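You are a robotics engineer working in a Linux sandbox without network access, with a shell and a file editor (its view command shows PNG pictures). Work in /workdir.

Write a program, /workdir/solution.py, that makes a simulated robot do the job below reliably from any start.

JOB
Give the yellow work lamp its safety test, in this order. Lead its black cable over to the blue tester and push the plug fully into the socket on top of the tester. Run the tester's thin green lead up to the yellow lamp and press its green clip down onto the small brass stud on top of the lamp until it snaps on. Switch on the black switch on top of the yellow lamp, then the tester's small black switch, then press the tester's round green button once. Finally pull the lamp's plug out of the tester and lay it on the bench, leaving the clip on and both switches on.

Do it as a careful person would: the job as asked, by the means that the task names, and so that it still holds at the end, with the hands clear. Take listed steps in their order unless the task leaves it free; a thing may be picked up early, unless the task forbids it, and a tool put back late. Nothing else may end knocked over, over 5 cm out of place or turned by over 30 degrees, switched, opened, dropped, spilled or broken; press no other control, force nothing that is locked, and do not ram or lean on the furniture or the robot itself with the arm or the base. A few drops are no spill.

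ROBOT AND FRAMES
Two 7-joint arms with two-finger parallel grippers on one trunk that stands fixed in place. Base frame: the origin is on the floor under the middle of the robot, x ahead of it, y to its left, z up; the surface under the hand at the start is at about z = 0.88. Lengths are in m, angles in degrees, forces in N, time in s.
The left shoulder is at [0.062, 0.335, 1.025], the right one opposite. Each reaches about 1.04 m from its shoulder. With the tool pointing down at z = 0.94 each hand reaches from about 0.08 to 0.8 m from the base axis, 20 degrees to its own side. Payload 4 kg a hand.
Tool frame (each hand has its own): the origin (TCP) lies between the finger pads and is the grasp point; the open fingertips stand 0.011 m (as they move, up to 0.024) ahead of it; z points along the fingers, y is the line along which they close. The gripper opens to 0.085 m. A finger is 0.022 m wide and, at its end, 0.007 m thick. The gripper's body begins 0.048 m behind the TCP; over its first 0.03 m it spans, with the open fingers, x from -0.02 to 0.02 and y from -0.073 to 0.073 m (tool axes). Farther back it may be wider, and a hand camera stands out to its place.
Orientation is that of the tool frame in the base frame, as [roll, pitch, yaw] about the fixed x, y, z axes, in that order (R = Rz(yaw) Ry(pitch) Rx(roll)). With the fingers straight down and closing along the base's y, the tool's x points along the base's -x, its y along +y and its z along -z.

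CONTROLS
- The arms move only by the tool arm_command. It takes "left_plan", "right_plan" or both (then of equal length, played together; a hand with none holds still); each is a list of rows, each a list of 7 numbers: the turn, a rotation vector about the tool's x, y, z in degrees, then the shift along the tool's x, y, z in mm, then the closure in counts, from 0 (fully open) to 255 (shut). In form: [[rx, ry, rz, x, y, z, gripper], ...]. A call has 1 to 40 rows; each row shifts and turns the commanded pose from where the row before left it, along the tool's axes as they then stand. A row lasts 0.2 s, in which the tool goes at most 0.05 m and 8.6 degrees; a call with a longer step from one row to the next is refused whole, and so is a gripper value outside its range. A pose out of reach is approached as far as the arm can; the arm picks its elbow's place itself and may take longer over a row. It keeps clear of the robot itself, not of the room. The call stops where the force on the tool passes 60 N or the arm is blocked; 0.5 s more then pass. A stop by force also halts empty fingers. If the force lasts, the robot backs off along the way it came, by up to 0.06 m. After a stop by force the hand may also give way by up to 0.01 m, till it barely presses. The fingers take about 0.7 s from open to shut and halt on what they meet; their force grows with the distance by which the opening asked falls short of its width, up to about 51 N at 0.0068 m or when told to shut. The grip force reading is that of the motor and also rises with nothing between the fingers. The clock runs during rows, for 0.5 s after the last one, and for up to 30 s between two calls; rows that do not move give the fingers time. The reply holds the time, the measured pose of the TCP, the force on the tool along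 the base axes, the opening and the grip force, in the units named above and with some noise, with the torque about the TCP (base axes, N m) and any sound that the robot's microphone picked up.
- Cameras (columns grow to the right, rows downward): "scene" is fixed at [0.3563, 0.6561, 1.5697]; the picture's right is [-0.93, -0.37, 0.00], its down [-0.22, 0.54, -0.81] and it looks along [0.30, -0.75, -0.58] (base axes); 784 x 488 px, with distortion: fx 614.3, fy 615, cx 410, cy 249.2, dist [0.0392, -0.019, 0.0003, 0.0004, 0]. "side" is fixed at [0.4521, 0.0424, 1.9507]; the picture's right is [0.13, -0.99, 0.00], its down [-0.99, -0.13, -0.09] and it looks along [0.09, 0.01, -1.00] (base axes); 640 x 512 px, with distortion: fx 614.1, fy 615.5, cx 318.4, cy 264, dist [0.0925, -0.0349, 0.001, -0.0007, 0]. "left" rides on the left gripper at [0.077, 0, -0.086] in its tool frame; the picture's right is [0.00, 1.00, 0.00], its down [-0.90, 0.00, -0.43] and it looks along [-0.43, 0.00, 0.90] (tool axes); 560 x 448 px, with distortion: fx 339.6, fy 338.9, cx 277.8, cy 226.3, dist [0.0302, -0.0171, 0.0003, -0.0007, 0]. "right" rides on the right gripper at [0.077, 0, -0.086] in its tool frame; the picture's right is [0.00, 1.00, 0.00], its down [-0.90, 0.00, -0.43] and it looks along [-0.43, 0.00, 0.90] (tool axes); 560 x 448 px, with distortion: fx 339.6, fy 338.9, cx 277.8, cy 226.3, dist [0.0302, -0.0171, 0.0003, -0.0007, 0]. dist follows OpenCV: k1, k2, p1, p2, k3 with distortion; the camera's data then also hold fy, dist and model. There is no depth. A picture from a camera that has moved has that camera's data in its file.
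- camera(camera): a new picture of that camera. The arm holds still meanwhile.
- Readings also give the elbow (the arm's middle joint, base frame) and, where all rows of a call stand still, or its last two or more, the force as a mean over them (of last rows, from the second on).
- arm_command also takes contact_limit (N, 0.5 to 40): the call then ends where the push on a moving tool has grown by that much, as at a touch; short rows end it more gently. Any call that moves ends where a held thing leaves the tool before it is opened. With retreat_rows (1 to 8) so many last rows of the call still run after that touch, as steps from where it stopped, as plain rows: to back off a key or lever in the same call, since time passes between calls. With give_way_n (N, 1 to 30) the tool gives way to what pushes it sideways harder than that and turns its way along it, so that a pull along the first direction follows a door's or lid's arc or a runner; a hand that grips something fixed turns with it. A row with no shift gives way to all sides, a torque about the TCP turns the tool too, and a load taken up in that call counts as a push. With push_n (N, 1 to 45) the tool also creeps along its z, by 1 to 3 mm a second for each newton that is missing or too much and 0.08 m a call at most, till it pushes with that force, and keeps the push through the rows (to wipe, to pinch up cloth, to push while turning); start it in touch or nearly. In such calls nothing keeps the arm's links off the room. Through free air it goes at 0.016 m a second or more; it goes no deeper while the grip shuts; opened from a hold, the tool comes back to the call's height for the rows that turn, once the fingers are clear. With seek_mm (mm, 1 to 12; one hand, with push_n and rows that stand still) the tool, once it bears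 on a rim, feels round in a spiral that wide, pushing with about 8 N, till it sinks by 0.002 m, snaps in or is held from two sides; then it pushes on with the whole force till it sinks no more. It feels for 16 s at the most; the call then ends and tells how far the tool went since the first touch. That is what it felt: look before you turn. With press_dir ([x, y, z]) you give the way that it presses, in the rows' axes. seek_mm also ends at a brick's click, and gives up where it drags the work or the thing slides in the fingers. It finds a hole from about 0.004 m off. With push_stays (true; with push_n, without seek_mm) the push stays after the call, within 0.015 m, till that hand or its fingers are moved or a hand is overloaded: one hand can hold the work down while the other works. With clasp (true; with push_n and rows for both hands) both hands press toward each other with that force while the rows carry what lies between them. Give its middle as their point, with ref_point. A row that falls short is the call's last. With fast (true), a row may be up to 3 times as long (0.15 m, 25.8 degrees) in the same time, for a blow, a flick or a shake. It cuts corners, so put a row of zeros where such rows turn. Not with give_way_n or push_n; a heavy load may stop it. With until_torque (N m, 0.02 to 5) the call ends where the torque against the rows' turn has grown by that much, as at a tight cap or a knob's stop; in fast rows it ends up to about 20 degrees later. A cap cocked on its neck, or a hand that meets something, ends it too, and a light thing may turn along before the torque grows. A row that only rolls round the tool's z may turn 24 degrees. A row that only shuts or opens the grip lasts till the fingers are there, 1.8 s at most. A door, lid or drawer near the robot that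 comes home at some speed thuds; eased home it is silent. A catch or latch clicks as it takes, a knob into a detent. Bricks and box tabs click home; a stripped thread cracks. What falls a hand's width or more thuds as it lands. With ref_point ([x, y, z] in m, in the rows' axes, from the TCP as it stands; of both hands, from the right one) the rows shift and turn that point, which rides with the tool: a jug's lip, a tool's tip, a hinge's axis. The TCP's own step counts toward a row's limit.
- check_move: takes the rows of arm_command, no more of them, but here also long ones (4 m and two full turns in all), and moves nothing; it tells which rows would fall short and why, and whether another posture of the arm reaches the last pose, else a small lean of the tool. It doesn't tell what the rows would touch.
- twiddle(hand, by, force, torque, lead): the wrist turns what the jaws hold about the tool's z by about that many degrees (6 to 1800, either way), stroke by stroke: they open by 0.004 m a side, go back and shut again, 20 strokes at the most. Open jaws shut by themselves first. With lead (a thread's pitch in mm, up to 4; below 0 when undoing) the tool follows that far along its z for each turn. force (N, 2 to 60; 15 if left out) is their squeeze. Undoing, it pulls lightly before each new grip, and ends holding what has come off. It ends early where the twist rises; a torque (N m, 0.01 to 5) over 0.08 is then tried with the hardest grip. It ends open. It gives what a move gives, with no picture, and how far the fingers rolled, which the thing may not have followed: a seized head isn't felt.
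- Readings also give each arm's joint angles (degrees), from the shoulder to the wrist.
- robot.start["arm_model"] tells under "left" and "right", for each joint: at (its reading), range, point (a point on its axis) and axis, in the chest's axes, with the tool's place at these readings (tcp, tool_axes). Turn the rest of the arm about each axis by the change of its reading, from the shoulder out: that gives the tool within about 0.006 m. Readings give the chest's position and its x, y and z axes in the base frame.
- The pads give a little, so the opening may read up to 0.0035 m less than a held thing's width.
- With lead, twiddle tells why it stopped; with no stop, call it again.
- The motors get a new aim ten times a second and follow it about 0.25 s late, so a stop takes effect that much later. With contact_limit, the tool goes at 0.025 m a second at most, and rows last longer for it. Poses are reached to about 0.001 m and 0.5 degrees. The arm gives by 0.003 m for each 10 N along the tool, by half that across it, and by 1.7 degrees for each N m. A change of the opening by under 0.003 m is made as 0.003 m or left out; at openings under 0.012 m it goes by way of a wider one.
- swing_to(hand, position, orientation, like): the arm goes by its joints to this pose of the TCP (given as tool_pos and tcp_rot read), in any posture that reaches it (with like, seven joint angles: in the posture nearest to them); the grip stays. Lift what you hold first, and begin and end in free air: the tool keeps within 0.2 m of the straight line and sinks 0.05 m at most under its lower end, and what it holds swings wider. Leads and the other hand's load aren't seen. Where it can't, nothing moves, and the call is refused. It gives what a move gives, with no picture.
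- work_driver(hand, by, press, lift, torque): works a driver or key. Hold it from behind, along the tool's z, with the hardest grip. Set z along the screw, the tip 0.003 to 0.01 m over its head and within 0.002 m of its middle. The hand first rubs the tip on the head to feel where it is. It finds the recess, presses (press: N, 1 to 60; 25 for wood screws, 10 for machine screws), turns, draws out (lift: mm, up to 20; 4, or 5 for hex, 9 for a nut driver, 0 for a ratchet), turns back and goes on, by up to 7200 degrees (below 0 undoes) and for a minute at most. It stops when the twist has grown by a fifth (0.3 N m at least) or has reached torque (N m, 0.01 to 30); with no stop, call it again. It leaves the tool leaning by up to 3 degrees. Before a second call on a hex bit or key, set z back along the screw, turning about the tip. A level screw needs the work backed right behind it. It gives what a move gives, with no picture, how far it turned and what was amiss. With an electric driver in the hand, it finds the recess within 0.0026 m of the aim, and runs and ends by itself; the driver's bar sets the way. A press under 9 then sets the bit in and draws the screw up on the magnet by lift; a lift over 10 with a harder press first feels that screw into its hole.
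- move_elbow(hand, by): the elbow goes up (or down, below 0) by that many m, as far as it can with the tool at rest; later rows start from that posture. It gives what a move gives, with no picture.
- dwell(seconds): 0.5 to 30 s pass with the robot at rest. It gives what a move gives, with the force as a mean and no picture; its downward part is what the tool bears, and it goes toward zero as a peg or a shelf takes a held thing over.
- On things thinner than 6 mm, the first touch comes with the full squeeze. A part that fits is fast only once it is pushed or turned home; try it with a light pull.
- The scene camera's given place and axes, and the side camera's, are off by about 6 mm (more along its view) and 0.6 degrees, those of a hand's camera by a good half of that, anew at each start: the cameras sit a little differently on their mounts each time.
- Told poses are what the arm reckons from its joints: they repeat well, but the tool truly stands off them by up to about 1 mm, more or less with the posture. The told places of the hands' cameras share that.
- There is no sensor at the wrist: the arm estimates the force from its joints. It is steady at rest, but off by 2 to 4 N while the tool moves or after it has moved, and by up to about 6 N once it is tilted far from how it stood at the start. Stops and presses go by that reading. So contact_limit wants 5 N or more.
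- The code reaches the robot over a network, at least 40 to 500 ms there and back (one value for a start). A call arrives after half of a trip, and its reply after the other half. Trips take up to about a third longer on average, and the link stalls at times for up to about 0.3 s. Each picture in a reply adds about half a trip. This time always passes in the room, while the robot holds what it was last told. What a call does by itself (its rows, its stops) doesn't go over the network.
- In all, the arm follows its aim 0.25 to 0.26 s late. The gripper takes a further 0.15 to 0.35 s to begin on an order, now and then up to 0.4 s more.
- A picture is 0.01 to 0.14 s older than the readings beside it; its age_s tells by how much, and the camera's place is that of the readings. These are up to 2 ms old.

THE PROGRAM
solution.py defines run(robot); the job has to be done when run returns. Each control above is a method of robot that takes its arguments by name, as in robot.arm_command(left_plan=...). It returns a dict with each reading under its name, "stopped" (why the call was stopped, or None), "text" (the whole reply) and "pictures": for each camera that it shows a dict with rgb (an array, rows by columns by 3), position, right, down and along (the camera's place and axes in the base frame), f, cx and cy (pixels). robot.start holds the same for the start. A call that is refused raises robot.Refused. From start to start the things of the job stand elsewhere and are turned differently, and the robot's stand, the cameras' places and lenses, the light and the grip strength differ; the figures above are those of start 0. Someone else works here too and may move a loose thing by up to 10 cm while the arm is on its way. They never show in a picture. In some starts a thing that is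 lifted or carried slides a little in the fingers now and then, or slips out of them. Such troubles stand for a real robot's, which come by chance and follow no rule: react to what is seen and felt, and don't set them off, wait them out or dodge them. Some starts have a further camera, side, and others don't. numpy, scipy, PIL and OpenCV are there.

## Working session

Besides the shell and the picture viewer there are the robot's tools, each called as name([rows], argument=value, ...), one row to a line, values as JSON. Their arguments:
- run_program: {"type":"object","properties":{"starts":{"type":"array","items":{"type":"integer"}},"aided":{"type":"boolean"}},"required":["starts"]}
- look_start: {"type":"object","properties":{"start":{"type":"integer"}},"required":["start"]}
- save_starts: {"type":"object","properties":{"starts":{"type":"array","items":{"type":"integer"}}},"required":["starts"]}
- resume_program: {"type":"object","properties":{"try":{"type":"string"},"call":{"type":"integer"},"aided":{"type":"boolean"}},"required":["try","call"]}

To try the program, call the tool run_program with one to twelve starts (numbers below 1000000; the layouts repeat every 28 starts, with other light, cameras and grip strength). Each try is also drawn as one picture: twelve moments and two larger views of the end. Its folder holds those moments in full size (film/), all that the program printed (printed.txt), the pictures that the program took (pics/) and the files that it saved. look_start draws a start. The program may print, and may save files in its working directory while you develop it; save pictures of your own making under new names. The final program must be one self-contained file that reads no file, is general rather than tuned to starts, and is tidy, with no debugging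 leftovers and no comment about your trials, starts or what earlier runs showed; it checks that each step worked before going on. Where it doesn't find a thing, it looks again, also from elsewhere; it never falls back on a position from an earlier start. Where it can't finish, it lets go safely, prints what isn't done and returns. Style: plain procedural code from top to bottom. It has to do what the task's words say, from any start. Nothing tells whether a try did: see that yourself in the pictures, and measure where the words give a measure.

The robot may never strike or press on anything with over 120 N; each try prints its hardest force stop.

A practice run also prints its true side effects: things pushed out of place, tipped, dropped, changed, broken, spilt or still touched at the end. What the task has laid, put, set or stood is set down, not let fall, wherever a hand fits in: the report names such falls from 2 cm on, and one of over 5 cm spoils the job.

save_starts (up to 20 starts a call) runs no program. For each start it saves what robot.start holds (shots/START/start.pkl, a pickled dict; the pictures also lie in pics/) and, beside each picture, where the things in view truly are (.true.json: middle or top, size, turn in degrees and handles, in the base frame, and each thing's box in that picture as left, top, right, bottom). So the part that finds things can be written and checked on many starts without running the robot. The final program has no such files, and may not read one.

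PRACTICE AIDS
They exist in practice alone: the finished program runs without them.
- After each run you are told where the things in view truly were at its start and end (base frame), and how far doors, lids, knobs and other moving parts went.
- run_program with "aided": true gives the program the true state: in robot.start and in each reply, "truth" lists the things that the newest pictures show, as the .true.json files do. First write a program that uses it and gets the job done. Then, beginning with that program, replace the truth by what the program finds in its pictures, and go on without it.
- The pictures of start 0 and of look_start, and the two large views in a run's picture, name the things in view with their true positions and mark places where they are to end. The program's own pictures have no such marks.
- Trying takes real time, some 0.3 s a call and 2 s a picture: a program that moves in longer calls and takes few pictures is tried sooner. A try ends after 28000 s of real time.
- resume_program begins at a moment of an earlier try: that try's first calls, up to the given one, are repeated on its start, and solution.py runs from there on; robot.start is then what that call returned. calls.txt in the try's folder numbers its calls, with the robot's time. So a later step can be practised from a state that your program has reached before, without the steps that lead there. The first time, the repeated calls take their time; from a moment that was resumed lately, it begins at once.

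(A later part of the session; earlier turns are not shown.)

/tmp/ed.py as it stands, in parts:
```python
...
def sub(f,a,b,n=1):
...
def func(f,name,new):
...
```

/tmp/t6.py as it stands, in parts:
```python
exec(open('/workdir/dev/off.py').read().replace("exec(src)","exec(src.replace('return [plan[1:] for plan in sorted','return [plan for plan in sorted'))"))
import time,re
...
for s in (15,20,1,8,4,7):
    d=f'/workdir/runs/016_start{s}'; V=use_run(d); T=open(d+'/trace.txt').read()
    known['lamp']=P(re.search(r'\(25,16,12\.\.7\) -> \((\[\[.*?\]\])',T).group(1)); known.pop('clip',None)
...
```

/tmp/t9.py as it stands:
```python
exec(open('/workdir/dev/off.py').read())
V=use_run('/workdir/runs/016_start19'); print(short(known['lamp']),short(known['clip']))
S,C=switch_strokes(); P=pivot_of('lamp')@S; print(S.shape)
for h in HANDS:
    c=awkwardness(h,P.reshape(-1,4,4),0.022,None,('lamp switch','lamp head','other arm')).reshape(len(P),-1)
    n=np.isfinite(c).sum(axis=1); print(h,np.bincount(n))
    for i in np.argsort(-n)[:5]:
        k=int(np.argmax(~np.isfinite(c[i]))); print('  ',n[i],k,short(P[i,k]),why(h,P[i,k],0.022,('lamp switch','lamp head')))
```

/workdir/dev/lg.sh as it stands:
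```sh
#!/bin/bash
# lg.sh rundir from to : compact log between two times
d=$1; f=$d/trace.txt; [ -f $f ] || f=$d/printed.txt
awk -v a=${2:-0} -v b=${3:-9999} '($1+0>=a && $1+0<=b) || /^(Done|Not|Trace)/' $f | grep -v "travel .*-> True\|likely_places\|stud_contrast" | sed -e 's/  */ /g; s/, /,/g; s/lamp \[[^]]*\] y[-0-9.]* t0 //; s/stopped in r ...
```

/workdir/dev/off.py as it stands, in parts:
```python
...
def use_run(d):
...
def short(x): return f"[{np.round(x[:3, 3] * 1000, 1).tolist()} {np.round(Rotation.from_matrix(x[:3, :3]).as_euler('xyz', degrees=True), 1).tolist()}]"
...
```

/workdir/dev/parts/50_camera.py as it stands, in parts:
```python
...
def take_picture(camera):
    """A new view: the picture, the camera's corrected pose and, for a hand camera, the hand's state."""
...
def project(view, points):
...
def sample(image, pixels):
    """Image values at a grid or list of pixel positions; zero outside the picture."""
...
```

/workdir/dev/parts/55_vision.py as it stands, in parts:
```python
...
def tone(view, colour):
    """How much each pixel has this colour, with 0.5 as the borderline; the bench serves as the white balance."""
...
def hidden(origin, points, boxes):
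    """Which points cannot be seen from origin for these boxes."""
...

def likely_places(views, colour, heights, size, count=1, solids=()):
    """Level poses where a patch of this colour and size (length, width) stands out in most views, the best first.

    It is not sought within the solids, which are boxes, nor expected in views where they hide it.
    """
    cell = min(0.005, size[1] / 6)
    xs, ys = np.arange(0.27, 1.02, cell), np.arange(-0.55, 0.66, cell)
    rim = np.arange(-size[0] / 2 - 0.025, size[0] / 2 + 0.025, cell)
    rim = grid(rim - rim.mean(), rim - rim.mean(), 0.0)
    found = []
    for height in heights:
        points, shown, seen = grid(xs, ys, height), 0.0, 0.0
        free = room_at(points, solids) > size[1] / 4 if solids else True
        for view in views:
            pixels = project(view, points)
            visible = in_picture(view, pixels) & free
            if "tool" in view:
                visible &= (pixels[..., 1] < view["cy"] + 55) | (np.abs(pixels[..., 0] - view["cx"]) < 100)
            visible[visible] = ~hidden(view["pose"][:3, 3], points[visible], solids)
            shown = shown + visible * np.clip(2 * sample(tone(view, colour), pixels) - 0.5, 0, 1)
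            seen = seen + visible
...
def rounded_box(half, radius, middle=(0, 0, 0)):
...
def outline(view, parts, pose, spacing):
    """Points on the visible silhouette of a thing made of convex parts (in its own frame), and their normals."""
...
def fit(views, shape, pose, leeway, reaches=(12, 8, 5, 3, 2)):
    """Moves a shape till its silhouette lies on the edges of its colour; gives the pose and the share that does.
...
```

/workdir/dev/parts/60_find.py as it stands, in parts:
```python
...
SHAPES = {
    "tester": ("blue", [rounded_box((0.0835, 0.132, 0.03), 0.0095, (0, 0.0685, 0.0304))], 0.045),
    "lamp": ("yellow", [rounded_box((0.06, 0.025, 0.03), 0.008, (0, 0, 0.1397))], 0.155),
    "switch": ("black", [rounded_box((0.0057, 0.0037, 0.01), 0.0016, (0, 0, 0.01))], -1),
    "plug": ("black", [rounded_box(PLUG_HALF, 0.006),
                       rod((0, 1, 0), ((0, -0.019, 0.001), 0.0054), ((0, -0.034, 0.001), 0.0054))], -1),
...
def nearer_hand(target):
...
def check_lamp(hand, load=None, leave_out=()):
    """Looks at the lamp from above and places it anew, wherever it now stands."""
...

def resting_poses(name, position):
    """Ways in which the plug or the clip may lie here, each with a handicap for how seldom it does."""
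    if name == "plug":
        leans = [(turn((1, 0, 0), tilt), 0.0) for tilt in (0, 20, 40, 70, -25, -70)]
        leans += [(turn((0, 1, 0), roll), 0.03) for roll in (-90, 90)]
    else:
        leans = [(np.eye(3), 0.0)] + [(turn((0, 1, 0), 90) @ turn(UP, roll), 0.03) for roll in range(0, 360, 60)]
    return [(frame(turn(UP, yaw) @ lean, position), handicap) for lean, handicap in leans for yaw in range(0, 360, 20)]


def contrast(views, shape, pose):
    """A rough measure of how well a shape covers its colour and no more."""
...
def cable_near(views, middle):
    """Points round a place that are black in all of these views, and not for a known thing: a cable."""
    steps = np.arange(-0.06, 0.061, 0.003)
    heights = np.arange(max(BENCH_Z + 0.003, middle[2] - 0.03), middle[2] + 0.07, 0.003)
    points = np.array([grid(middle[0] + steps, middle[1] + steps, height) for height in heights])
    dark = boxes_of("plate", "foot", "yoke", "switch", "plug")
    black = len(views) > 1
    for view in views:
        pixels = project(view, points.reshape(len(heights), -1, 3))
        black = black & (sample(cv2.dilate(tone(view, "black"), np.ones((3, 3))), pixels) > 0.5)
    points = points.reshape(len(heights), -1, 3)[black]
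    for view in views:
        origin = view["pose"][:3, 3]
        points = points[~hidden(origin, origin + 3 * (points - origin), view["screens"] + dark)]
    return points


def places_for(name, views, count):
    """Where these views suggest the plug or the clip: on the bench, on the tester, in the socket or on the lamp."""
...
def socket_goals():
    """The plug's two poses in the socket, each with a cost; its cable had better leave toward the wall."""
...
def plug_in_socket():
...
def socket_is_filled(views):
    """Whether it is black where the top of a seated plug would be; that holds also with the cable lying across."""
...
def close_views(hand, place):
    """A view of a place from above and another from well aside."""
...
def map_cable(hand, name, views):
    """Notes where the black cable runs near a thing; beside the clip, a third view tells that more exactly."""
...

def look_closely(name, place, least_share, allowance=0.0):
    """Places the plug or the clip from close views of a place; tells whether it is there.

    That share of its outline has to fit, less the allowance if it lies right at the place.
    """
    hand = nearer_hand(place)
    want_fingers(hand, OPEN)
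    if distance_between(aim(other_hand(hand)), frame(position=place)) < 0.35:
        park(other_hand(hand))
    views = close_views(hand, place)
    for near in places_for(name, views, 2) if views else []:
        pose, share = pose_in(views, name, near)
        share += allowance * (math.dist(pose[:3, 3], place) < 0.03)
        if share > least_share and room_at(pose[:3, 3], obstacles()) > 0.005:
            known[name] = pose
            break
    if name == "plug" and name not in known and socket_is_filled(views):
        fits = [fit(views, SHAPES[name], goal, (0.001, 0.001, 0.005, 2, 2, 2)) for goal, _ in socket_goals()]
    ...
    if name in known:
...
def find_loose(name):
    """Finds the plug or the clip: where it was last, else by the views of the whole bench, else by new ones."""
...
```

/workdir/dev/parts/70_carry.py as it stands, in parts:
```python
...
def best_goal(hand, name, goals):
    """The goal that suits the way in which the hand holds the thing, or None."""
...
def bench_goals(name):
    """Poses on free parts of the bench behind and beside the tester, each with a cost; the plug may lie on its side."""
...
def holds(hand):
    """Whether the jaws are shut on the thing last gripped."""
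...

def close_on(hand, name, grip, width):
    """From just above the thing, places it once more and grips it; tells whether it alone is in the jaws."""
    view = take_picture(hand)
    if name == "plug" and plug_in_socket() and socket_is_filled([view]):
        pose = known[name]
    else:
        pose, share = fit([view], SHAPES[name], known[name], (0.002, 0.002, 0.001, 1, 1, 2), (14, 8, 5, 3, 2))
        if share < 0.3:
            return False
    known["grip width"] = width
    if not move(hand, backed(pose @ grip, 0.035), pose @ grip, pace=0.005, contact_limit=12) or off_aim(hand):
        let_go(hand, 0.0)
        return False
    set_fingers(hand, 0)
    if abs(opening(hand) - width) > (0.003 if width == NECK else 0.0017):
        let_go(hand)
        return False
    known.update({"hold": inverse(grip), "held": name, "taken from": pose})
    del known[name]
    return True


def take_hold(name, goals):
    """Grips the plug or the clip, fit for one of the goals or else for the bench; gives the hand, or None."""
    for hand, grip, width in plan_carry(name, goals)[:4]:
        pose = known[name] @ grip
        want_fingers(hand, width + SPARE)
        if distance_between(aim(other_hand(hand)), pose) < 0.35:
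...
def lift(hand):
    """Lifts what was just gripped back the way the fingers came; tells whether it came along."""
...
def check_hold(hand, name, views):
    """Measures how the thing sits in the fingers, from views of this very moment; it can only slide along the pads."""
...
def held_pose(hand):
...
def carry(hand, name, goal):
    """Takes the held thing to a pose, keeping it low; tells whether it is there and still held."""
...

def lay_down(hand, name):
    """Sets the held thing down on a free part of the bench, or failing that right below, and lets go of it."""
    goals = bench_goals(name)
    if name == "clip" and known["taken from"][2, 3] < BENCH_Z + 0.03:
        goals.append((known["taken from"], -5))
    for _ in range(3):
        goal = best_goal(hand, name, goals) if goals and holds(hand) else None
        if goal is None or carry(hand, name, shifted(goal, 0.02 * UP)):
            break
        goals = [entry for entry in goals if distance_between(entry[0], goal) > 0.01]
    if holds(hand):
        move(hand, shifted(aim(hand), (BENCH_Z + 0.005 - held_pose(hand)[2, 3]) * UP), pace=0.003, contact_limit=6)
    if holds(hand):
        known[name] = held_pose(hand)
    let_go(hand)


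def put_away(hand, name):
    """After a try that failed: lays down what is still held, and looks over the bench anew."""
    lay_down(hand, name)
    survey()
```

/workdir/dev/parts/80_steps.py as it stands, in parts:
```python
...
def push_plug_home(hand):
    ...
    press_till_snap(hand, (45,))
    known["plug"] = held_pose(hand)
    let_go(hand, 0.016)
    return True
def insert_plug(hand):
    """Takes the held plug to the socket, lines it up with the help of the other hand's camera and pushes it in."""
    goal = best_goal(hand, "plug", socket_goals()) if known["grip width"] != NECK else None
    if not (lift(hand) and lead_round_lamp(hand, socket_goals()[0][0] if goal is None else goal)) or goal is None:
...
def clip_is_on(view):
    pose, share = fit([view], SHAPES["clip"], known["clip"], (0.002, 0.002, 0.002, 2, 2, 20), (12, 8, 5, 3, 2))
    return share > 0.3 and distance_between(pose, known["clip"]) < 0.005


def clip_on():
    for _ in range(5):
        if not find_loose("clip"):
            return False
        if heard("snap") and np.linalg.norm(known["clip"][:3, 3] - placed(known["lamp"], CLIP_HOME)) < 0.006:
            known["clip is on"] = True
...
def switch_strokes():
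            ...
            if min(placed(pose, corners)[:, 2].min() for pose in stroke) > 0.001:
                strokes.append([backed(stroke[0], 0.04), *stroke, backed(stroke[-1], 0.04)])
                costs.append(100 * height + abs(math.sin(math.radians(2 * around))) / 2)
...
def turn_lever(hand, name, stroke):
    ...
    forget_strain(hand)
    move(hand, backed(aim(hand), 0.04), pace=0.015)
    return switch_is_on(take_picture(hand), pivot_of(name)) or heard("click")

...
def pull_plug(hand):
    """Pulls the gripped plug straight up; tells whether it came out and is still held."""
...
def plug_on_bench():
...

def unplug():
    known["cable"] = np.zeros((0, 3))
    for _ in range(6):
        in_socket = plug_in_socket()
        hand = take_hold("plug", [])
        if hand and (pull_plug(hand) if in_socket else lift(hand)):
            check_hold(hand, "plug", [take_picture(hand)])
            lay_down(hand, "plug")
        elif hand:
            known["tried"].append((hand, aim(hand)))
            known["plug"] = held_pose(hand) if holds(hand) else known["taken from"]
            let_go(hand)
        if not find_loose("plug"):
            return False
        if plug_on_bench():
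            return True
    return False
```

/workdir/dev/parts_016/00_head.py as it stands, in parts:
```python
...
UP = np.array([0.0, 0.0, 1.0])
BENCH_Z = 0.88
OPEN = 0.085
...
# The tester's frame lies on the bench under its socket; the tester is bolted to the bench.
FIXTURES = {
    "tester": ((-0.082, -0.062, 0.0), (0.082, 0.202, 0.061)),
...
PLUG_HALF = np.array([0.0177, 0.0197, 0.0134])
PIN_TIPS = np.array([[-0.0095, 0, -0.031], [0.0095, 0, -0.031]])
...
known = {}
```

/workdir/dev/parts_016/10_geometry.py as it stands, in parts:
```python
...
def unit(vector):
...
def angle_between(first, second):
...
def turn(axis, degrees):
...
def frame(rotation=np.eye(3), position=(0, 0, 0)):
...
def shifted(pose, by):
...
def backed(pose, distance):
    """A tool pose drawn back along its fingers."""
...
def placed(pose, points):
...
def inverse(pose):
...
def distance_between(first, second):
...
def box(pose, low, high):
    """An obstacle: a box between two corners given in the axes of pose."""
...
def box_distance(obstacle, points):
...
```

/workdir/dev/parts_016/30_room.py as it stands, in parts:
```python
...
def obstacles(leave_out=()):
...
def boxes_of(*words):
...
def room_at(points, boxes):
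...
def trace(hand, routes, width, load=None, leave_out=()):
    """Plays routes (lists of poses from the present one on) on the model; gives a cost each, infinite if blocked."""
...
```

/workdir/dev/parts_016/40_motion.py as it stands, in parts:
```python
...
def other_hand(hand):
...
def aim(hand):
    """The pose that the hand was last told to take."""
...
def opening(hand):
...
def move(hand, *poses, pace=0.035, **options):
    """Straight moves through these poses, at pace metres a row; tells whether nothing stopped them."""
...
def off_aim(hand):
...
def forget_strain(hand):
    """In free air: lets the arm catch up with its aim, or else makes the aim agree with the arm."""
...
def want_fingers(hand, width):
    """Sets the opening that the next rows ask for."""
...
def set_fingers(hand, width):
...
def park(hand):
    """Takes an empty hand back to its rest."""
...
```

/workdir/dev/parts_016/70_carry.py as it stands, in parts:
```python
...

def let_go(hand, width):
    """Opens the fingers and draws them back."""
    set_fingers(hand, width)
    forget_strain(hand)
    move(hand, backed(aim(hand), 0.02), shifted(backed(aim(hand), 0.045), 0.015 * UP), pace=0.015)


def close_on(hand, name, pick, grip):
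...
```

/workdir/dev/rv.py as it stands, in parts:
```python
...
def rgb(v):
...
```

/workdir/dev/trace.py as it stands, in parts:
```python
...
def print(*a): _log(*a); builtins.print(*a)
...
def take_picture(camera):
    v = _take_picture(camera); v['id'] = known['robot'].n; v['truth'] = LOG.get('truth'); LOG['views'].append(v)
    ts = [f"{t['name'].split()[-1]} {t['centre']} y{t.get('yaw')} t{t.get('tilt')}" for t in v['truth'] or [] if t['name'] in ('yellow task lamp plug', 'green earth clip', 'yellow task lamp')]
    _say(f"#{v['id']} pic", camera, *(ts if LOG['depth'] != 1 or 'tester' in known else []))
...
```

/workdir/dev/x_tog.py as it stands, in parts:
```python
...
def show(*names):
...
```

```bash
cd /workdir; cat > /tmp/e2.py <<'E'
import sys; sys.path.insert(0,'/workdir/dev')
from ed import *
F='70_carry'
func(F,'close_on','''
def close_on(hand, name, grip, width):
    """From just above the thing, places it once more and grips it; tells whether it is held well enough.

    With the cable caught too, the grip is not firm; that will do to move a plug out of a place where grips failed.
    """
    view, in_socket = take_picture(hand), name == "plug" and plug_in_socket()
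    if in_socket and socket_is_filled([view]):
        pose = known[name]
    else:
        pose, share = fit([view], SHAPES[name], known[name], (0.002, 0.002, 0.001, 1, 1, 2), (14, 8, 5, 3, 2))
        if share < 0.3:
            return False
    if not move(hand, backed(pose @ grip, 0.035), pose @ grip, pace=0.005, contact_limit=12) or off_aim(hand):
        let_go(hand, width + SPARE)
        return False
    set_fingers(hand, 0)
    excess = opening(hand) - width
    firm = abs(excess) < 0.0017 and width != NECK
    may_be_loose = width == NECK or name == "plug" and not in_socket and known["tried"]
    if not (firm or may_be_loose and -0.004 < excess < 0.012):
        let_go(hand, width + SPARE)
        return False
    known.update({"hold": inverse(grip), "held": name, "firm": firm, "grip width": opening(hand), "taken from": pose})
    del known[name]
    return True
''')
func(F,'let_go','''
def let_go(hand, width):
    """Opens the fingers and draws them back."""
    set_fingers(hand, width)
    forget_strain(hand)
    move(hand, backed(aim(hand), 0.02), shifted(backed(aim(hand), 0.045), 0.015 * UP), pace=0.015)
''')
sub(F,'    let_go(hand)\n','    let_go(hand, known["grip width"] + SPARE)\n')
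F='80_steps'
sub(F,'''    known["plug"] = held_pose(hand)
    let_go(hand, 0.016)''','''    known["plug"] = held_pose(hand)
    let_go(hand, known["grip width"] + 0.016)''')
sub(F,'let_go(hand, 0.016)','let_go(hand, BARREL + 0.016)')
sub(F,'let_go(hand)','let_go(hand, known["grip width"] + SPARE)')
sub(F,'if known["grip width"] != NECK else None','if known["firm"] else None')
F='60_find'
sub(F,'''    dark = boxes_of("plate", "foot", "yoke", "switch", "plug")
''','''    dark = boxes_of("plate", "foot", "yoke", "switch", "plug")
    if "plug" in known:
        dark.append(box(known["plug"], (-0.008, -0.055, -0.008), (0.008, 0.0, 0.009)))
''')
func(F,'resting_poses','''
def resting_poses(name, position):
    """Ways in which the plug or the clip is likely to lie here, each with a handicap for how seldom it does."""
    if name == "plug":
        leans = [(turn((1, 0, 0), tilt), 0.0) for tilt in (0, 20, 40, 70, -25, -70)]
        leans += [(turn((0, 1, 0), roll), 0.03) for roll in (-90, 90)]
    else:
        leans = [(np.eye(3), 0.0)] + [(turn((0, 1, 0), 90) @ turn(UP, roll), 0.03) for roll in range(0, 360, 60)]
    return [(frame(turn(UP, yaw) @ lean, position), handicap) for lean, handicap in leans for yaw in range(0, 360, 20)]
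''')
func(F,'pose_in','''
def best_fit(views, shape, guesses):
    """The best of the fits from the most promising guesses: its pose, its share and its handicap."""
    guesses = sorted(guesses, key=lambda guess: guess[1] - contrast(views, shape, guess[0]))[:10]
    fits = [fit(views, shape, pose, (0.005, 0.005, 0.005, 12, 8, 12)) + (handicap,) for pose, handicap in guesses]
    return max(fits, key=lambda entry: entry[1] - entry[2])


def pin_evidence(views, pose):
    """How clearly something thin stands out where the pins of a plug in this pose would be."""
    total = 0.0
    for view, tip in itertools.product(views, PIN_TIPS):
        points = placed(pose, tip + np.outer(np.linspace(0.002, 0.014, 7), UP))
        across = 0.0045 * unit(np.cross(pose[:3, 2], points[0] - view["pose"][:3, 3]))
        strip = points[:, None] + np.array([-1, 0, 1])[:, None] * across
        covered = hidden(view["pose"][:3, 3], strip, view["screens"] + [box(pose, -PLUG_HALF, PLUG_HALF)])
        left, pin, right = np.moveaxis(sample(view["rgb"], project(view, strip)), 1, 0)
        standout = np.minimum(np.abs(pin - left).mean(axis=1), np.abs(pin - right).mean(axis=1))
        total += np.sum(np.clip(standout / 10 - 1, -1, 2)[~covered.any(axis=1)])
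    return total


def pins_side(views, pose):
    """The plug's outline is the same upside down; this picks the pose whose pins show and stand on, not in, things."""
    def merit(side):
        lowest = room_at(placed(side, np.vstack([PIN_TIPS, *SHAPES["plug"][1]])), obstacles(("socket",))).min()
        return pin_evidence(views, side) / 10 + side[2, 2] + min(lowest + 0.004, 0) / 0.003 - abs(lowest) / 0.008

    return max((pose, pose @ frame(turn((0, 1, 0), 180))), key=merit)


def pose_in(views, name, position):
    """The pose of the plug or the clip near a position, and the share of its outline that fits."""
    shape, radius = SHAPES[name], 0.0205 if name == "plug" else 0.013
    ball = (shape[0], [rounded_box(np.full(3, radius), radius)], -1)
    middle = fit(views, ball, frame(position=position), (0.01, 0.01, 0.01, 0, 0, 0), (24, 16, 12))[0][:3, 3]
    pose, share, handicap = best_fit(views, shape, resting_poses(name, middle))
    if share < 0.65:
        any_way = [(frame(rotation, middle), 0.1) for rotation in Rotation.random(300, known["random"]).as_matrix()]
        pose, share, _ = max([(pose, share, handicap), best_fit(views, shape, any_way)], key=lambda one: one[1] - one[2])
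    return pins_side(views, pose) if name == "plug" else pose, share
''')
E
python3 /tmp/e2.py; python3 /tmp/t6.py | cut -c1-200
cat > /tmp/p1.py <<'E'
exec(open('/workdir/dev/off.py').read())
import glob,re,time
for d in sorted(glob.glob('/workdir/runs/013_*')+glob.glob('/workdir/runs/016_*')):
    V=use_run(d); T=open(d+'/trace.txt').read(); seen=[]
    for k in ('plug','clip'): known.pop(k,None)
    for m in re.finditer(r'pose_in \(v(\d+),v(\d+)\) plug (\[.*?\]) -> \((\[\[.*?\]\]),([\d.]+)',T):
        vs=[rgb(V[int(m.group(i))]) for i in (1,2)]; t=[t for t in vs[0]['truth'] if t['name']=='yellow task lamp plug']
        pos=np.array(eval(m.group(3)))
        if not t or math.dist(t[0]['centre'],pos)>0.04 or any(math.dist(pos,s)<0.015 for s in seen): continue
        seen.append(pos); t=t[0]; t0=time.time()
        p,s=pose_in(vs,'plug',pos); e=1000*(placed(p,(0,0,-0.009))-t['centre'])
        print(d[-11:].replace('start',''),m.group(1),f"true t{t['tilt']} z{t['centre'][2]} got t{angle_between(p[:3,2],UP):.0f} err",np.round(e).astype(int).tolist(),f"{m.group(5)}->{s:.2f} pins {pin_evidence(vs,p):.0f}/{pin_evidence(vs,p@frame(turn((0,1,0),180))):.0f} {time.time()-t0:.1f}s", 'BAD' if np.linalg.norm(e)>6 else '')
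E
python3 /tmp/p1.py
```

```text
15 [[795.2, 186.2, 911.3] [-3.4, -1.2, -39.9]] 730
2 0.2
    21.9 left 0.0102 [[769.6, 163.5, 931.5] [163.8, 3.4, 50.0]] [[-4.6, -35.0, 18.3] [165.0, 0.0, 90.0]] 0.0 wrist 0.690 q [8, 56, 0, 40, -12, 72, -56] room 0.021 lamp head ball 10
    22.3 left 0.0102 [[766.3, 166.1, 929.7] [-148.8, -3.4, -130.0]] [[-9.0, -35.0, 16.5] [-150.0, 0.0, -90.0]] 0.0 wrist 0.616 q [4, 46, 0, 66, -28, 46, 140] room 0.002 lamp head ball 24
20 [[735.0, 133.2, 900.9] [2.5, 73.3, -142.3]] 409
17 0.3
    22.0 right 0.0102 [[706.9, 156.5, 916.5] [151.7, 0.7, 125.3]] [[-12.7, -35.0, 13.7] [-135.0, 0.0, -90.0]] 0.2 wrist 0.684 q [37, 57, 0, 44, 2, 50, 87] room 0.005 lamp yoke ball 25
    22.6 right 0.0102 [[700.9, 159.7, 912.9] [134.7, 15.1, 111.2]] [[-8.4, -41.1, 15.6] [-148.4, 17.2, -79.7]] 0.0 wrist 0.632 q [48, 55, 0, 63, 54, 36, 32] room 0.001 bench ball 14
    23.4 right 0.0102 [[700.9, 159.7, 912.9] [-134.7, -15.1, -68.8]] [[-8.4, -41.1, 15.6] [148.4, -17.2, 100.3]] 0.0 wrist 0.632 q [48, 55, 0, 63, 54, 36, -148] room 0.001 bench ball 0
1 [[925.1, 36.8, 911.6] [2.2, -1.7, -175.4]] 44
16 0.3
    9.9 left 0.0402 [[903.3, 35.8, 931.0] [176.7, -48.3, 7.1]] [[22.4, -0.0, 18.8] [180.0, -50.0, 180.0]] 0.0 wrist 0.693 q [26, 64, 0, 39, 36, 38, -53] room 0.031 bench ball 11
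    10.4 left 0.0402 [[903.3, 35.8, 931.0] [-176.7, 48.3, -172.9]] [[22.4, 0.0, 18.8] [180.0, 50.0, 0.0]] 0.0 wrist 0.693 q [26, 64, 0, 39, 36, 38, 127] room 0.023 tester ball 24
    12.5 left 0.0402 [[900.3, 35.4, 926.9] [175.8, -58.2, 8.2]] [[25.3, -0.0, 14.6] [180.0, -60.0, 180.0]] 0.0 wrist 0.659 q [28, 62, 0, 53, 69, 28, -87] room 0.017 tester ball 25
8 [[879.4, 126.7, 911.5] [15.8, -2.1, 178.2]] 44
6 0.2
    9.1 left 0.0402 [[861.6, 133.3, 933.7] [160.3, -36.2, 10.7]] [[18.8, -0.0, 22.4] [180.0, -40.0, 180.0]] 0.0 wrist 0.641 q [11, 52, 0, 59, -11, 29, -8] room 0.026 bench ball 11
    20.1 left 0.0102 [[871.9, 165.1, 918.2] [-152.2, -15.8, -91.2]] [[9.0, -35.0, 16.5] [-150.0, 0.0, 90.0]] 0.6 wrist 0.691 q [7, 60, 0, 39, -14, 51, 86] room 0.007 bench ball 0
    20.1 left 0.0102 [[871.9, 165.1, 918.2] [152.2, 15.8, 88.8]] [[9.0, -35.0, 16.5] [150.0, 0.0, -90.0]] 0.6 wrist 0.691 q [7, 60, 0, 39, -14, 51, -94] room 0.007 bench ball 14
4 [[753.6, 47.6, 911.2] [-1.0, 0.0, 172.7]] 874
14 0.3
    8.2 right 0.0363 [[752.2, 36.7, 923.9] [180.0, -41.0, 82.7]] [[0.0, 10.8, 12.8] [-180.0, -40.0, -90.0]] 4.7 wrist 0.704 q [14, 64, 0, 36, -41, 69, 81] room 0.022 tester's outlet ball 9
    8.7 right 0.0363 [[751.1, 27.8, 923.7] [180.0, -41.0, 82.7]] [[0.0, 19.8, 12.8] [-180.0, -40.0, -90.0]] 3.7 wrist 0.700 q [13, 63, 0, 38, -41, 68, 82] room 0.018 tester's outlet ball 9
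    9.2 right 0.0363 [[752.2, 36.7, 923.9] [-180.0, 41.0, -97.3]] [[0.0, 10.8, 12.8] [180.0, 40.0, 90.0]] 4.7 wrist 0.704 q [14, 64, 0, 36, -41, 69, -99] room 0.020 tester's outlet ball 20
7 [[822.3, 161.2, 912.3] [0.2, -1.0, -116.5]] 39
37 0.6
    8.0 left 0.0363 [[812.7, 166.2, 925.1] [178.7, -40.2, -25.7]] [[-0.0, -10.8, 12.8] [180.0, -40.0, 90.0]] 0.0 wrist 0.592 q [7, 47, 0, 73, -31, 26, 43] room 0.011 free outlet ball 24
    9.1 left 0.0363 [[815.4, 164.9, 925.8] [-178.8, 30.2, 154.1]] [[-0.0, -7.8, 13.5] [-180.0, 30.0, -90.0]] 0.0 wrist 0.643 q [8, 51, 0, 57, -14, 44, -154] room 0.022 free outlet ball 21
    9.5 left 0.0363 [[802.9, 171.1, 925.1] [178.7, -40.2, -25.7]] [[-0.0, -21.8, 12.8] [180.0, -40.0, 90.0]] 0.0 wrist 0.582 q [6, 45, 0, 75, -33, 25, 45] room 0.022 free outlet ball 24
/013_1 20 true t1 z0.902 got t0 err [0, -1, 1] 0.851->0.85 pins 0/-13 0.3s 
/013_1 129 true t1 z0.979 got t2 err [-1, 0, 0] 0.696->0.70 pins 0/-20 0.3s 
013_13 20 true t18 z0.901 got t18 err [0, 1, 0] 0.840->0.84 pins 0/-24 0.3s 
013_13 113 true t18 z0.901 got t18 err [1, 1, 0] 0.882->0.88 pins 0/-22 0.3s 
013_15 20 true t1 z0.902 got t1 err [-1, -1, 0] 0.851->0.85 pins 0/-21 0.3s 
013_18 20 true t17 z0.902 got t17 err [1, 2, 1] 0.918->0.92 pins -1/-16 0.3s 
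013_18 117 true t21 z0.903 got t20 err [1, 1, 0] 0.783->0.78 pins 0/-22 0.3s 
013_19 21 true t8 z0.902 got t9 err [0, 0, 1] 0.726->0.73 pins 0/-21 0.3s 
013_19 48 true t1 z0.979 got t64 err [-3, 9, 8] 0.456->0.46 pins -8/-15 0.7s BAD
013_20 21 true t70 z0.898 got t73 err [1, -1, 1] 0.806->0.81 pins 14/-21 0.3s 
013_21 20 true t12 z0.902 got t11 err [2, -1, -1] 0.869->0.87 pins -1/-24 0.3s 
013_23 20 true t8 z0.902 got t8 err [1, 0, -1] 0.881->0.88 pins 0/-17 0.3s 
013_23 139 true t5 z0.902 got t6 err [1, -1, 0] 0.839->0.84 pins 0/-22 0.3s 
013_26 22 true t2 z0.902 got t6 err [-2, 1, -2] 0.832->0.83 pins 0/-19 0.3s 
013_26 114 true t58 z0.901 got t62 err [-1, 1, -1] 0.651->0.65 pins -3/-16 0.3s 
013_27 20 true t7 z0.902 got t7 err [1, 0, -1] 0.925->0.92 pins 0/-24 0.3s 
013_27 120 true t50 z0.902 got t19 err [3, 8, -3] 0.743->0.74 pins 0/-15 0.3s BAD
/013_3 21 true t1 z0.902 got t4 err [0, 1, 0] 0.800->0.80 pins 0/-15 0.3s 
/013_8 20 true t17 z0.902 got t15 err [0, 0, 0] 0.765->0.76 pins 0/-22 0.3s 
/013_8 113 true t1 z0.979 got t1 err [0, 1, -1] 0.718->0.72 pins 0/-15 0.3s 
/016_1 20 true t1 z0.902 got t3 err [-1, -2, 1] 0.828->0.83 pins 0/-20 0.3s 
/016_1 172 true t35 z0.904 got t36 err [0, 0, -1] 0.710->0.71 pins -0/-12 0.3s 
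016_15 20 true t1 z0.902 got t4 err [-1, -1, 0] 0.862->0.86 pins 0/-22 0.3s 
016_15 73 true t1 z0.902 got t2 err [0, -1, 0] 0.929->0.93 pins 0/-22 0.3s 
016_15 246 true t90 z0.9 got t99 err [18, -5, -3] 0.255->0.26 pins 8/-1 0.7s BAD
016_19 21 true t8 z0.902 got t9 err [0, 0, 0] 0.696->0.70 pins 0/-17 0.3s 
/016_2 21 true t3 z0.902 got t4 err [2, 1, 1] 0.800->0.80 pins 0/-20 0.3s 
/016_2 119 true t7 z0.902 got t7 err [-1, -1, -1] 0.845->0.85 pins 0/-21 0.3s 
016_20 21 true t70 z0.898 got t73 err [0, -1, 0] 0.772->0.77 pins 14/-22 0.3s 
016_20 37 true t70 z0.898 got t74 err [1, -1, 0] 0.707->0.71 pins 9/-10 0.3s 
016_20 45 true t70 z0.898 got t73 err [0, 0, 1] 0.701->0.70 pins 16/-17 0.3s 
016_20 67 true t70 z0.898 got t73 err [0, 0, 1] 0.639->0.64 pins 19/-4 0.7s 
016_20 99 true t69 z0.898 got t73 err [0, 0, 1] 0.763->0.76 pins 28/-21 0.3s 
/016_3 21 true t1 z0.902 got t2 err [-1, 1, 0] 0.891->0.89 pins 0/-22 0.3s 
/016_3 117 true t63 z0.9 got t66 err [0, 2, 0] 0.874->0.87 pins -2/-17 0.3s 
/016_4 21 true t1 z0.902 got t1 err [2, 1, 0] 0.766->0.77 pins 0/-16 0.3s 
/016_4 34 true t0 z0.902 got t1 err [2, 1, 0] 0.849->0.85 pins 0/-17 0.3s 
/016_4 50 true t65 z0.899 got t76 err [0, 0, 5] 0.428->0.43 pins -4/-21 0.7s 
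/016_4 116 true t64 z0.9 got t68 err [1, 1, 0] 0.693->0.69 pins 5/-20 0.3s 
/016_5 20 true t2 z0.902 got t5 err [1, -1, 0] 0.871->0.87 pins 0/-25 0.3s 
/016_5 112 true t28 z0.9 got t30 err [0, 0, 0] 0.712->0.71 pins 0/-22 0.3s 
/016_6 20 true t20 z0.901 got t20 err [0, 0, 0] 0.881->0.88 pins -1/-20 0.3s 
/016_6 115 true t22 z0.901 got t22 err [1, -1, -2] 0.848->0.85 pins 0/-18 0.3s 
/016_7 21 true t0 z0.902 got t1 err [0, 0, 1] 0.929->0.93 pins -1/-23 0.3s 
/016_8 20 true t17 z0.902 got t16 err [0, 0, 1] 0.837->0.84 pins 0/-22 0.3s 
/016_8 32 true t13 z0.902 got t12 err [0, 0, 0] 0.835->0.83 pins 0/-21 0.3s 
/016_8 127 true t22 z0.903 got t23 err [-1, 2, -1] 0.866->0.87 pins 0/-16 0.3s 
/016_9 21 true t27 z0.9 got t28 err [0, 0, 0] 0.920->0.92 pins 0/-18 0.3s 
/016_9 113 true t27 z0.9 got t27 err [0, 0, -2] 0.817->0.82 pins 0/-14 0.3s 
```

```bash
cd /workdir; W=150 dev/lg.sh runs/016_start15 365 420 | grep -v "arm_c\|move_\|swing " | head -40; python3 dev/rv.py runs/016_start15 /tmp/a.png 202 208 210 246 2>&1 | tail -1
```

```text
Done: find the tester and the lamp
Done: plug the lamp into the tester
Done: snap the clip onto the stud
Done: switch the lamp on
Done: switch the tester on
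Done: press the test button
 370.1 close_on -> True
 370.1 take_hold -> right cpu 1.0
 370.1 pull_plug right
 374.4 pull_plug -> True
 374.4 #202 pic right plug [0.601,-0.243,1.031] y-90.0 t1 clip [0.754,0.053,1.071] y-71.0 t0
 374.4 fit (v202) [[598.7,-244.2,1043.7] [0,-0,-90.2]] -> ([[599.9,-243.7,1040.8] [1.1,-0.4,-90.7]],0.728)
 374.4 lay_down right plug
 374.4 best_goal right plug G -> [[749.5,-135,910.8] [0,0,-90]]
 385.8 lay_down -> None
 385.8 find_loose plug
 389.0 #210 pic right plug [0.773,-0.083,0.9] y-46.0 t90 clip [0.754,0.053,1.071] y-71.0 t0
 396.4 #212 pic right plug [0.773,-0.083,0.9] y-46.0 t90 clip [0.754,0.053,1.071] y-71.0 t0
 396.4 pose_in (v210,v212) plug [0.775,-0.09,0.96] -> ([[771.7,-101.6,988.4] [83.1,1.6,-80.5]],0.176)
 396.4 pose_in (v210,v212) plug [0.705,-0.15,0.96] -> ([[700.1,-148.8,949.9] [-71.7,0.1,89.7]],0.305)
 396.4 socket_is_filled (v210,v212) -> False
 401.0 #214 pic right plug [0.773,-0.083,0.9] y-46.0 t90 lamp [0.764,0.014,0.967] y105.0 t0
 408.7 #216 pic right plug [0.773,-0.083,0.9] y-46.0 t90 clip [0.754,0.053,1.071] y-71.0 t0
 408.7 pose_in (v214,v216) plug [0.825,-0.25,0.898] -> ([[828.8,-262,899.8] [-155.7,-1,-55]],0.315)
 408.7 pose_in (v214,v216) plug [0.59,-0.55,0.898] -> ([[589.3,-580.7,882.9] [157.5,-14,145.5]],0.575)
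 408.7 socket_is_filled (v214,v216) -> False
 413.1 #218 pic right plug [0.773,-0.083,0.9] y-46.0 t90 lamp [0.764,0.014,0.967] y105.0 t0
Not done: unplug the lamp and lay the plug on the bench
Not done: see that the clip and both switches are still on
KeyError: 208
```

```bash
cd /workdir; python3 dev/rv.py runs/016_start15 /tmp/a.png 202 210 212 246
```

```text
(no output)
```

View /tmp/a.png

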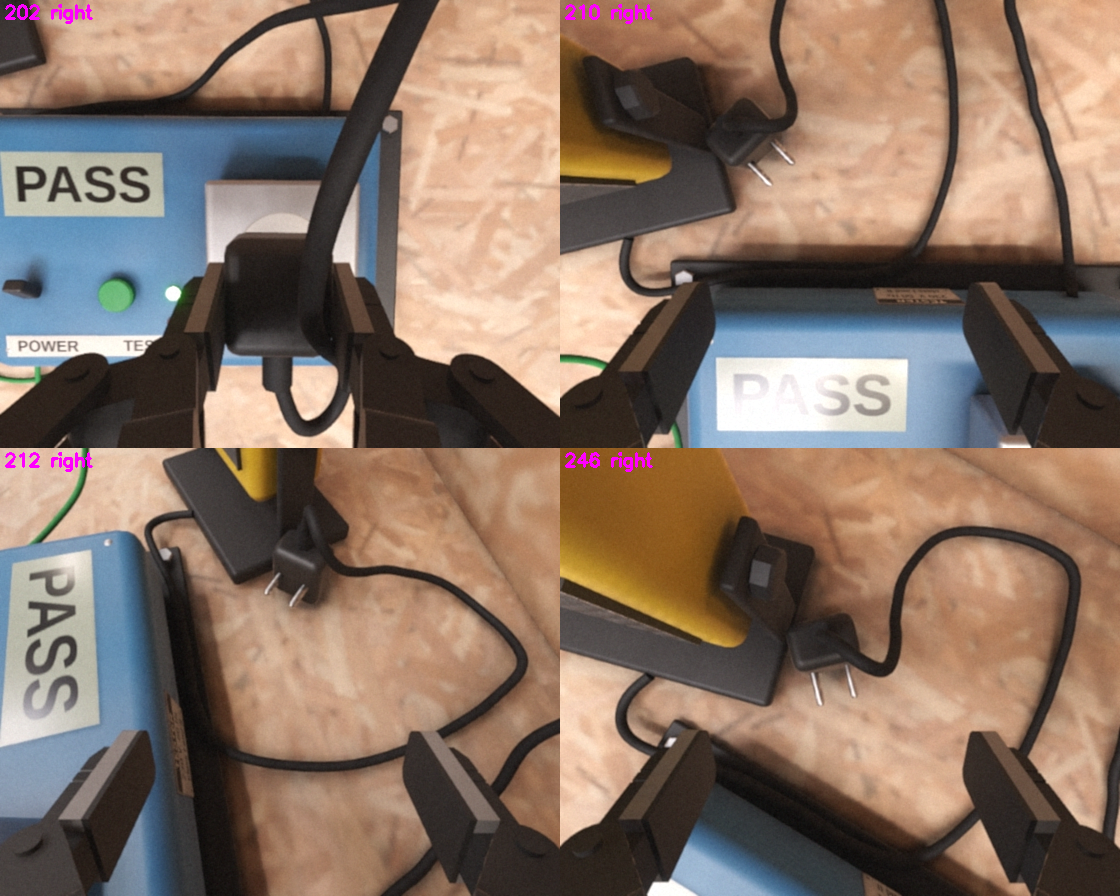

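```bash
cd /workdir; cat > /tmp/e3.py <<'E'
import sys; sys.path.insert(0,'/workdir/dev')
from ed import *
F='55_vision'
sub(F,'''def likely_places(views, colour, heights, size, count=1, solids=()):''','''def over_bench(points):
    if "tester" not in known:
        return np.ones(points.shape[:-1], bool)
    return box_distance(box(known["tester"], *BENCH_TOP), points) < 0


def likely_places(views, colour, heights, size, count=1, solids=()):''')
sub(F,'free = room_at(points, solids) > size[1] / 4 if solids else True','free = over_bench(points) & (room_at(points, solids) > size[1] / 4 if solids else True)')
sub('00_head','''FIXTURES = {''','''BENCH_TOP = ((-0.25, -0.45, -0.1), (0.335, 0.7, 0.4))
FIXTURES = {''')
F='60_find'
func(F,'look_closely','''
def look_closely(name, place, least_share, allowance=0.0, follow=True):
    """Places the plug or the clip from close views of a place; tells whether it is there.

    That share of its outline has to fit, less the allowance if it lies right at the place. What shows only near the
    rim of the pictures is followed up with new ones.
    """
    hand = nearer_hand(place)
    want_fingers(hand, OPEN)
    if distance_between(aim(other_hand(hand)), frame(position=place)) < 0.35:
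        park(other_hand(hand))
    views = close_views(hand, place)
    for near in places_for(name, views, 3) if views else []:
        if math.dist(near[:2], place[:2]) > (0.16 if follow else 0.06):
            continue
        pose, share = pose_in(views, name, near)
        away = math.dist(pose[:3, 3], place)
        if share + allowance * (away < 0.03) > least_share and room_at(pose[:3, 3], obstacles()) > 0.005:
            if away > 0.06 and follow:
                return look_closely(name, pose[:3, 3], least_share, 0.05, False)
            known[name] = pose
            break
    if name == "plug" and name not in known and socket_is_filled(views):
        fits = [fit(views, SHAPES[name], goal, (0.001, 0.001, 0.005, 2, 2, 2)) for goal, _ in socket_goals()]
        known[name] = max(fits, key=lambda entry: entry[1])[0]
    if name in known:
        map_cable(hand, name, views)
    return name in known
''')
F='70_carry'
func(F,'lay_down','''
def lay_down(hand, name):
    """Sets the held thing down on a free part of the bench, or failing that right below, and lets go of it.

    Tells whether it was on the bench when the fingers opened.
    """
    goals = bench_goals(name)
    if name == "clip" and known["taken from"][2, 3] < BENCH_Z + 0.03:
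        goals.append((known["taken from"], -5))
    for _ in range(3):
        goal = best_goal(hand, name, goals) if goals and holds(hand) else None
        if goal is None or carry(hand, name, shifted(goal, 0.02 * UP)):
            break
        goals = [entry for entry in goals if distance_between(entry[0], goal) > 0.01]
    if holds(hand):
        move(hand, shifted(aim(hand), (BENCH_Z + 0.005 - held_pose(hand)[2, 3]) * UP), pace=0.003, contact_limit=6)
    if holds(hand):
        known[name] = held_pose(hand)
    let_go(hand, known["grip width"] + SPARE)
    return name in known and known[name][2, 3] < BENCH_Z + 0.045
''')
F='80_steps'
func(F,'unplug','''
def unplug():
    """Takes the plug to the bench; one that was set down there may well tip against something black and not show."""
    known["cable"] = np.zeros((0, 3))
    for _ in range(6):
        in_socket = plug_in_socket()
        hand = take_hold("plug", [])
        if hand and (pull_plug(hand) if in_socket else lift(hand)):
            check_hold(hand, "plug", [take_picture(hand)])
            if lay_down(hand, "plug"):
                if not look_closely("plug", known.pop("plug")[:3, 3], 0.62, 0.15) or plug_on_bench():
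                    return True
                continue
        elif hand:
            known["tried"].append((hand, aim(hand)))
            known["plug"] = held_pose(hand) if holds(hand) else known["taken from"]
            let_go(hand, known["grip width"] + SPARE)
        if not find_loose("plug"):
            return False
        if plug_on_bench():
            return True
    return False
''')
sub(F,'distance_between(pose, known["clip"]) < 0.005','distance_between(pose, known["clip"]) < 0.008')
sub(F,'''def clip_on():
''','''def clip_on():
    hand = nearer_hand(known["lamp"][:3, 3])
    park(other_hand(hand))
    check_lamp(hand)
''')
sub(F,'[backed(stroke[0], 0.04), *stroke, backed(stroke[-1], 0.04)]','[backed(stroke[0], 0.035), *stroke, backed(stroke[-1], 0.02)]')
sub(F,'''    move(hand, backed(aim(hand), 0.04), pace=0.015)
    return switch_is_on''','''    move(hand, backed(aim(hand), 0.02), pace=0.015)
    return switch_is_on''')
E
python3 /tmp/e3.py; python3 /tmp/t9.py; python3 - <<'E'
exec(open('/workdir/dev/off.py').read())
V=use_run('/workdir/runs/016_start7'); known.pop('plug',None); vs=[rgb(V[48]),rgb(V[51])]
for p in places_for('plug',vs,3):
    q,s=pose_in(vs,'plug',p); print(p,short(q),round(s,2),angle_between(q[:3,2],UP))
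V=use_run('/workdir/runs/016_start15'); known.pop('plug',None); vs=[rgb(V[210]),rgb(V[212])]; print(short(known['lamp']))
for p in places_for('plug',vs,3):
    q,s=pose_in(vs,'plug',p); print(p,short(q),round(s,2),angle_between(q[:3,2],UP))
E
```

```text
[[721.3, 58.0, 880.0] [-0.0, -0.0, -134.9]] [[693.1, 29.6, 1071.0] [0.0, 0.0, -110.0]]
(212, 6, 4, 4)
left [119  38  28  11  14   2]
   5 5 [[722.7, 76.5, 1100.5] [170.7, -36.6, -68.5]] wrist 0.719 q [6, 54, 0, 23, -37, 93, 60] room -0.012 shelf ball 40
   5 5 [[722.7, 76.5, 1100.5] [-170.7, 36.6, 111.5]] wrist 0.719 q [6, 54, 0, 23, -37, 93, -120] room -0.012 shelf ball 40
   4 0 [[710.7, 117.1, 1067.3] [-84.2, -69.2, 178.0]] wrist 0.637 q [-9, 62, 0, 60, -89, 96, 143] room -0.043 other lamp switch ball 39
   4 0 [[696.9, 113.9, 1071.3] [-103.1, -75.1, -147.9]] wrist 0.540 q [-8, 48, 0, 86, -96, 80, 149] room -0.056 other lamp switch ball 40
   4 0 [[687.6, 107.9, 1066.5] [-96.5, -82.5, -141.4]] wrist 0.464 q [-47, 83, -87, 104, 40, -3, 52] room -0.012 other lamp head ball 29
right [192  16   4]
   2 2 [[711.6, 59.7, 1087.0] [-165.0, 15.5, -115.2]] wrist 0.740 q [33, 61, 0, 1, 5, 97, -149] room -0.015 shelf ball 40
   2 2 [[712.5, 56.4, 1086.5] [-166.0, 21.8, -98.7]] wrist 0.720 q [27, 51, 0, 26, -9, 79, -129] room -0.023 shelf ball 40
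   2 2 [[711.6, 59.7, 1087.0] [165.0, -15.5, 64.8]] wrist 0.740 q [33, 61, 0, 1, 5, 97, 31] room -0.015 shelf ball 40
   2 2 [[712.5, 56.4, 1086.5] [166.0, -21.8, 81.3]] wrist 0.720 q [27, 51, 0, 26, -9, 79, 51] room -0.024 shelf ball 40
   1 1 [[700.9, 72.9, 1066.0] [96.5, -82.5, 51.6]] wrist 0.684 q [56, 67, 0, 44, 90, 88, -104] room -0.000 clip ball 6
[ 0.53 -0.12  0.96] [[523.4, -119.4, 955.6] [97.1, -8.0, -1.3]] 0.25 97.00792964620294
[ 0.635 -0.145  0.96 ] [[651.3, -146.0, 931.7] [56.9, 4.3, 99.3]] 0.32 56.9829685408742
[ 0.785 -0.195  0.898] [[830.5, -201.8, 848.1] [53.0, -5.6, 22.2]] 0.23 53.1875306675989
[[763.5, 13.8, 880.0] [0.0, -0.0, 105.1]]
[ 0.785 -0.085  0.898] [[783.5, -84.7, 900.0] [78.9, -17.3, 139.1]] 0.22 79.4368625673969
[ 0.705 -0.15   0.96 ] [[700.1, -148.8, 949.9] [-71.7, 0.1, 89.7]] 0.3 71.69553961460058
[ 0.71  -0.18   0.898] [[695.6, -187.9, 888.5] [-66.9, 4.6, 91.6]] 0.26 66.99643091899459
```

```bash
cd /workdir; cat >> dev/off.py <<'E'
def overlay(vs,name,poses,out,size=70,z=4):
    rows=[]
    for v in vs:
        c=project(v,poses[0][:3,3]).astype(int); ims=[]
        for im in (v['rgb'],np.repeat((np.clip(tone(v,SHAPES[name][0]),0,1)*255).astype(np.uint8)[...,None],3,2)):
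            im=cv2.copyMakeBorder(im,size,size,size,size,0)[c[1]:c[1]+2*size,c[0]:c[0]+2*size]; im=cv2.resize(im,None,fx=z,fy=z,interpolation=cv2.INTER_CUBIC)
            for p,col in zip(poses,((255,0,0),(0,255,0),(0,128,255))):
                pts,_=outline(v,SHAPES[name][1],p,3.0)
                for q in project(v,placed(p,pts)): cv2.circle(im,tuple(((q-c+size+0.5)*z).astype(int)),2,col,-1)
            ims.append(im)
        rows.append(np.vstack(ims))
    cv2.imwrite(out,np.hstack(rows)[...,::-1])
E
python3 - <<'E'
exec(open('/workdir/dev/off.py').read())
V=use_run('/workdir/runs/016_start7'); known.pop('plug',None); vs=[rgb(V[48]),rgb(V[51])]
print([t for t in vs[0]['truth'] if 'plug' in t['name']], [t for t in vs[1]['truth'] if 'plug' in t['name']])
q,s=pose_in(vs,'plug',np.array([0.53,-0.12,0.96]))
g=frame(turn(UP,2)@turn((1,0,0),-110),(0.522,-0.122,0.964)); r,s2=fit(vs,SHAPES['plug'],g,(0.005, 0.005, 0.005, 12, 8, 12)); print(short(r),s2)
overlay(vs,'plug',[q,r],'/tmp/a.png',60,3)
E
```

```text
[{'name': 'yellow task lamp plug', 'centre': [0.497, -0.17, 0.994], 'size': [0.036, 0.04, 0.045], 'yaw': 22.0, 'tilt': 92, 'foot_top_z': [0.972, 1.016]}, {'name': 'appliance tester plug', 'centre': [0.841, -0.17, 1.04], 'size': [0.036, 0.04, 0.045], 'yaw': -90.0, 'tilt': 90, 'foot_top_z': [1.02, 1.06]}] [{'name': 'yellow task lamp plug', 'centre': [0.522, -0.131, 0.967], 'size': [0.036, 0.04, 0.045], 'yaw': 2.0, 'tilt': 110, 'foot_top_z': [0.94, 0.993]}, {'name': 'appliance tester plug', 'centre': [0.841, -0.17, 1.04], 'size': [0.036, 0.04, 0.045], 'yaw': -90.0, 'tilt': 90, 'foot_top_z': [1.02, 1.06]}]
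[[523.2, -118.6, 966.8] [-100.7, -2.3, 1.3]] 0.2256533701289402
```

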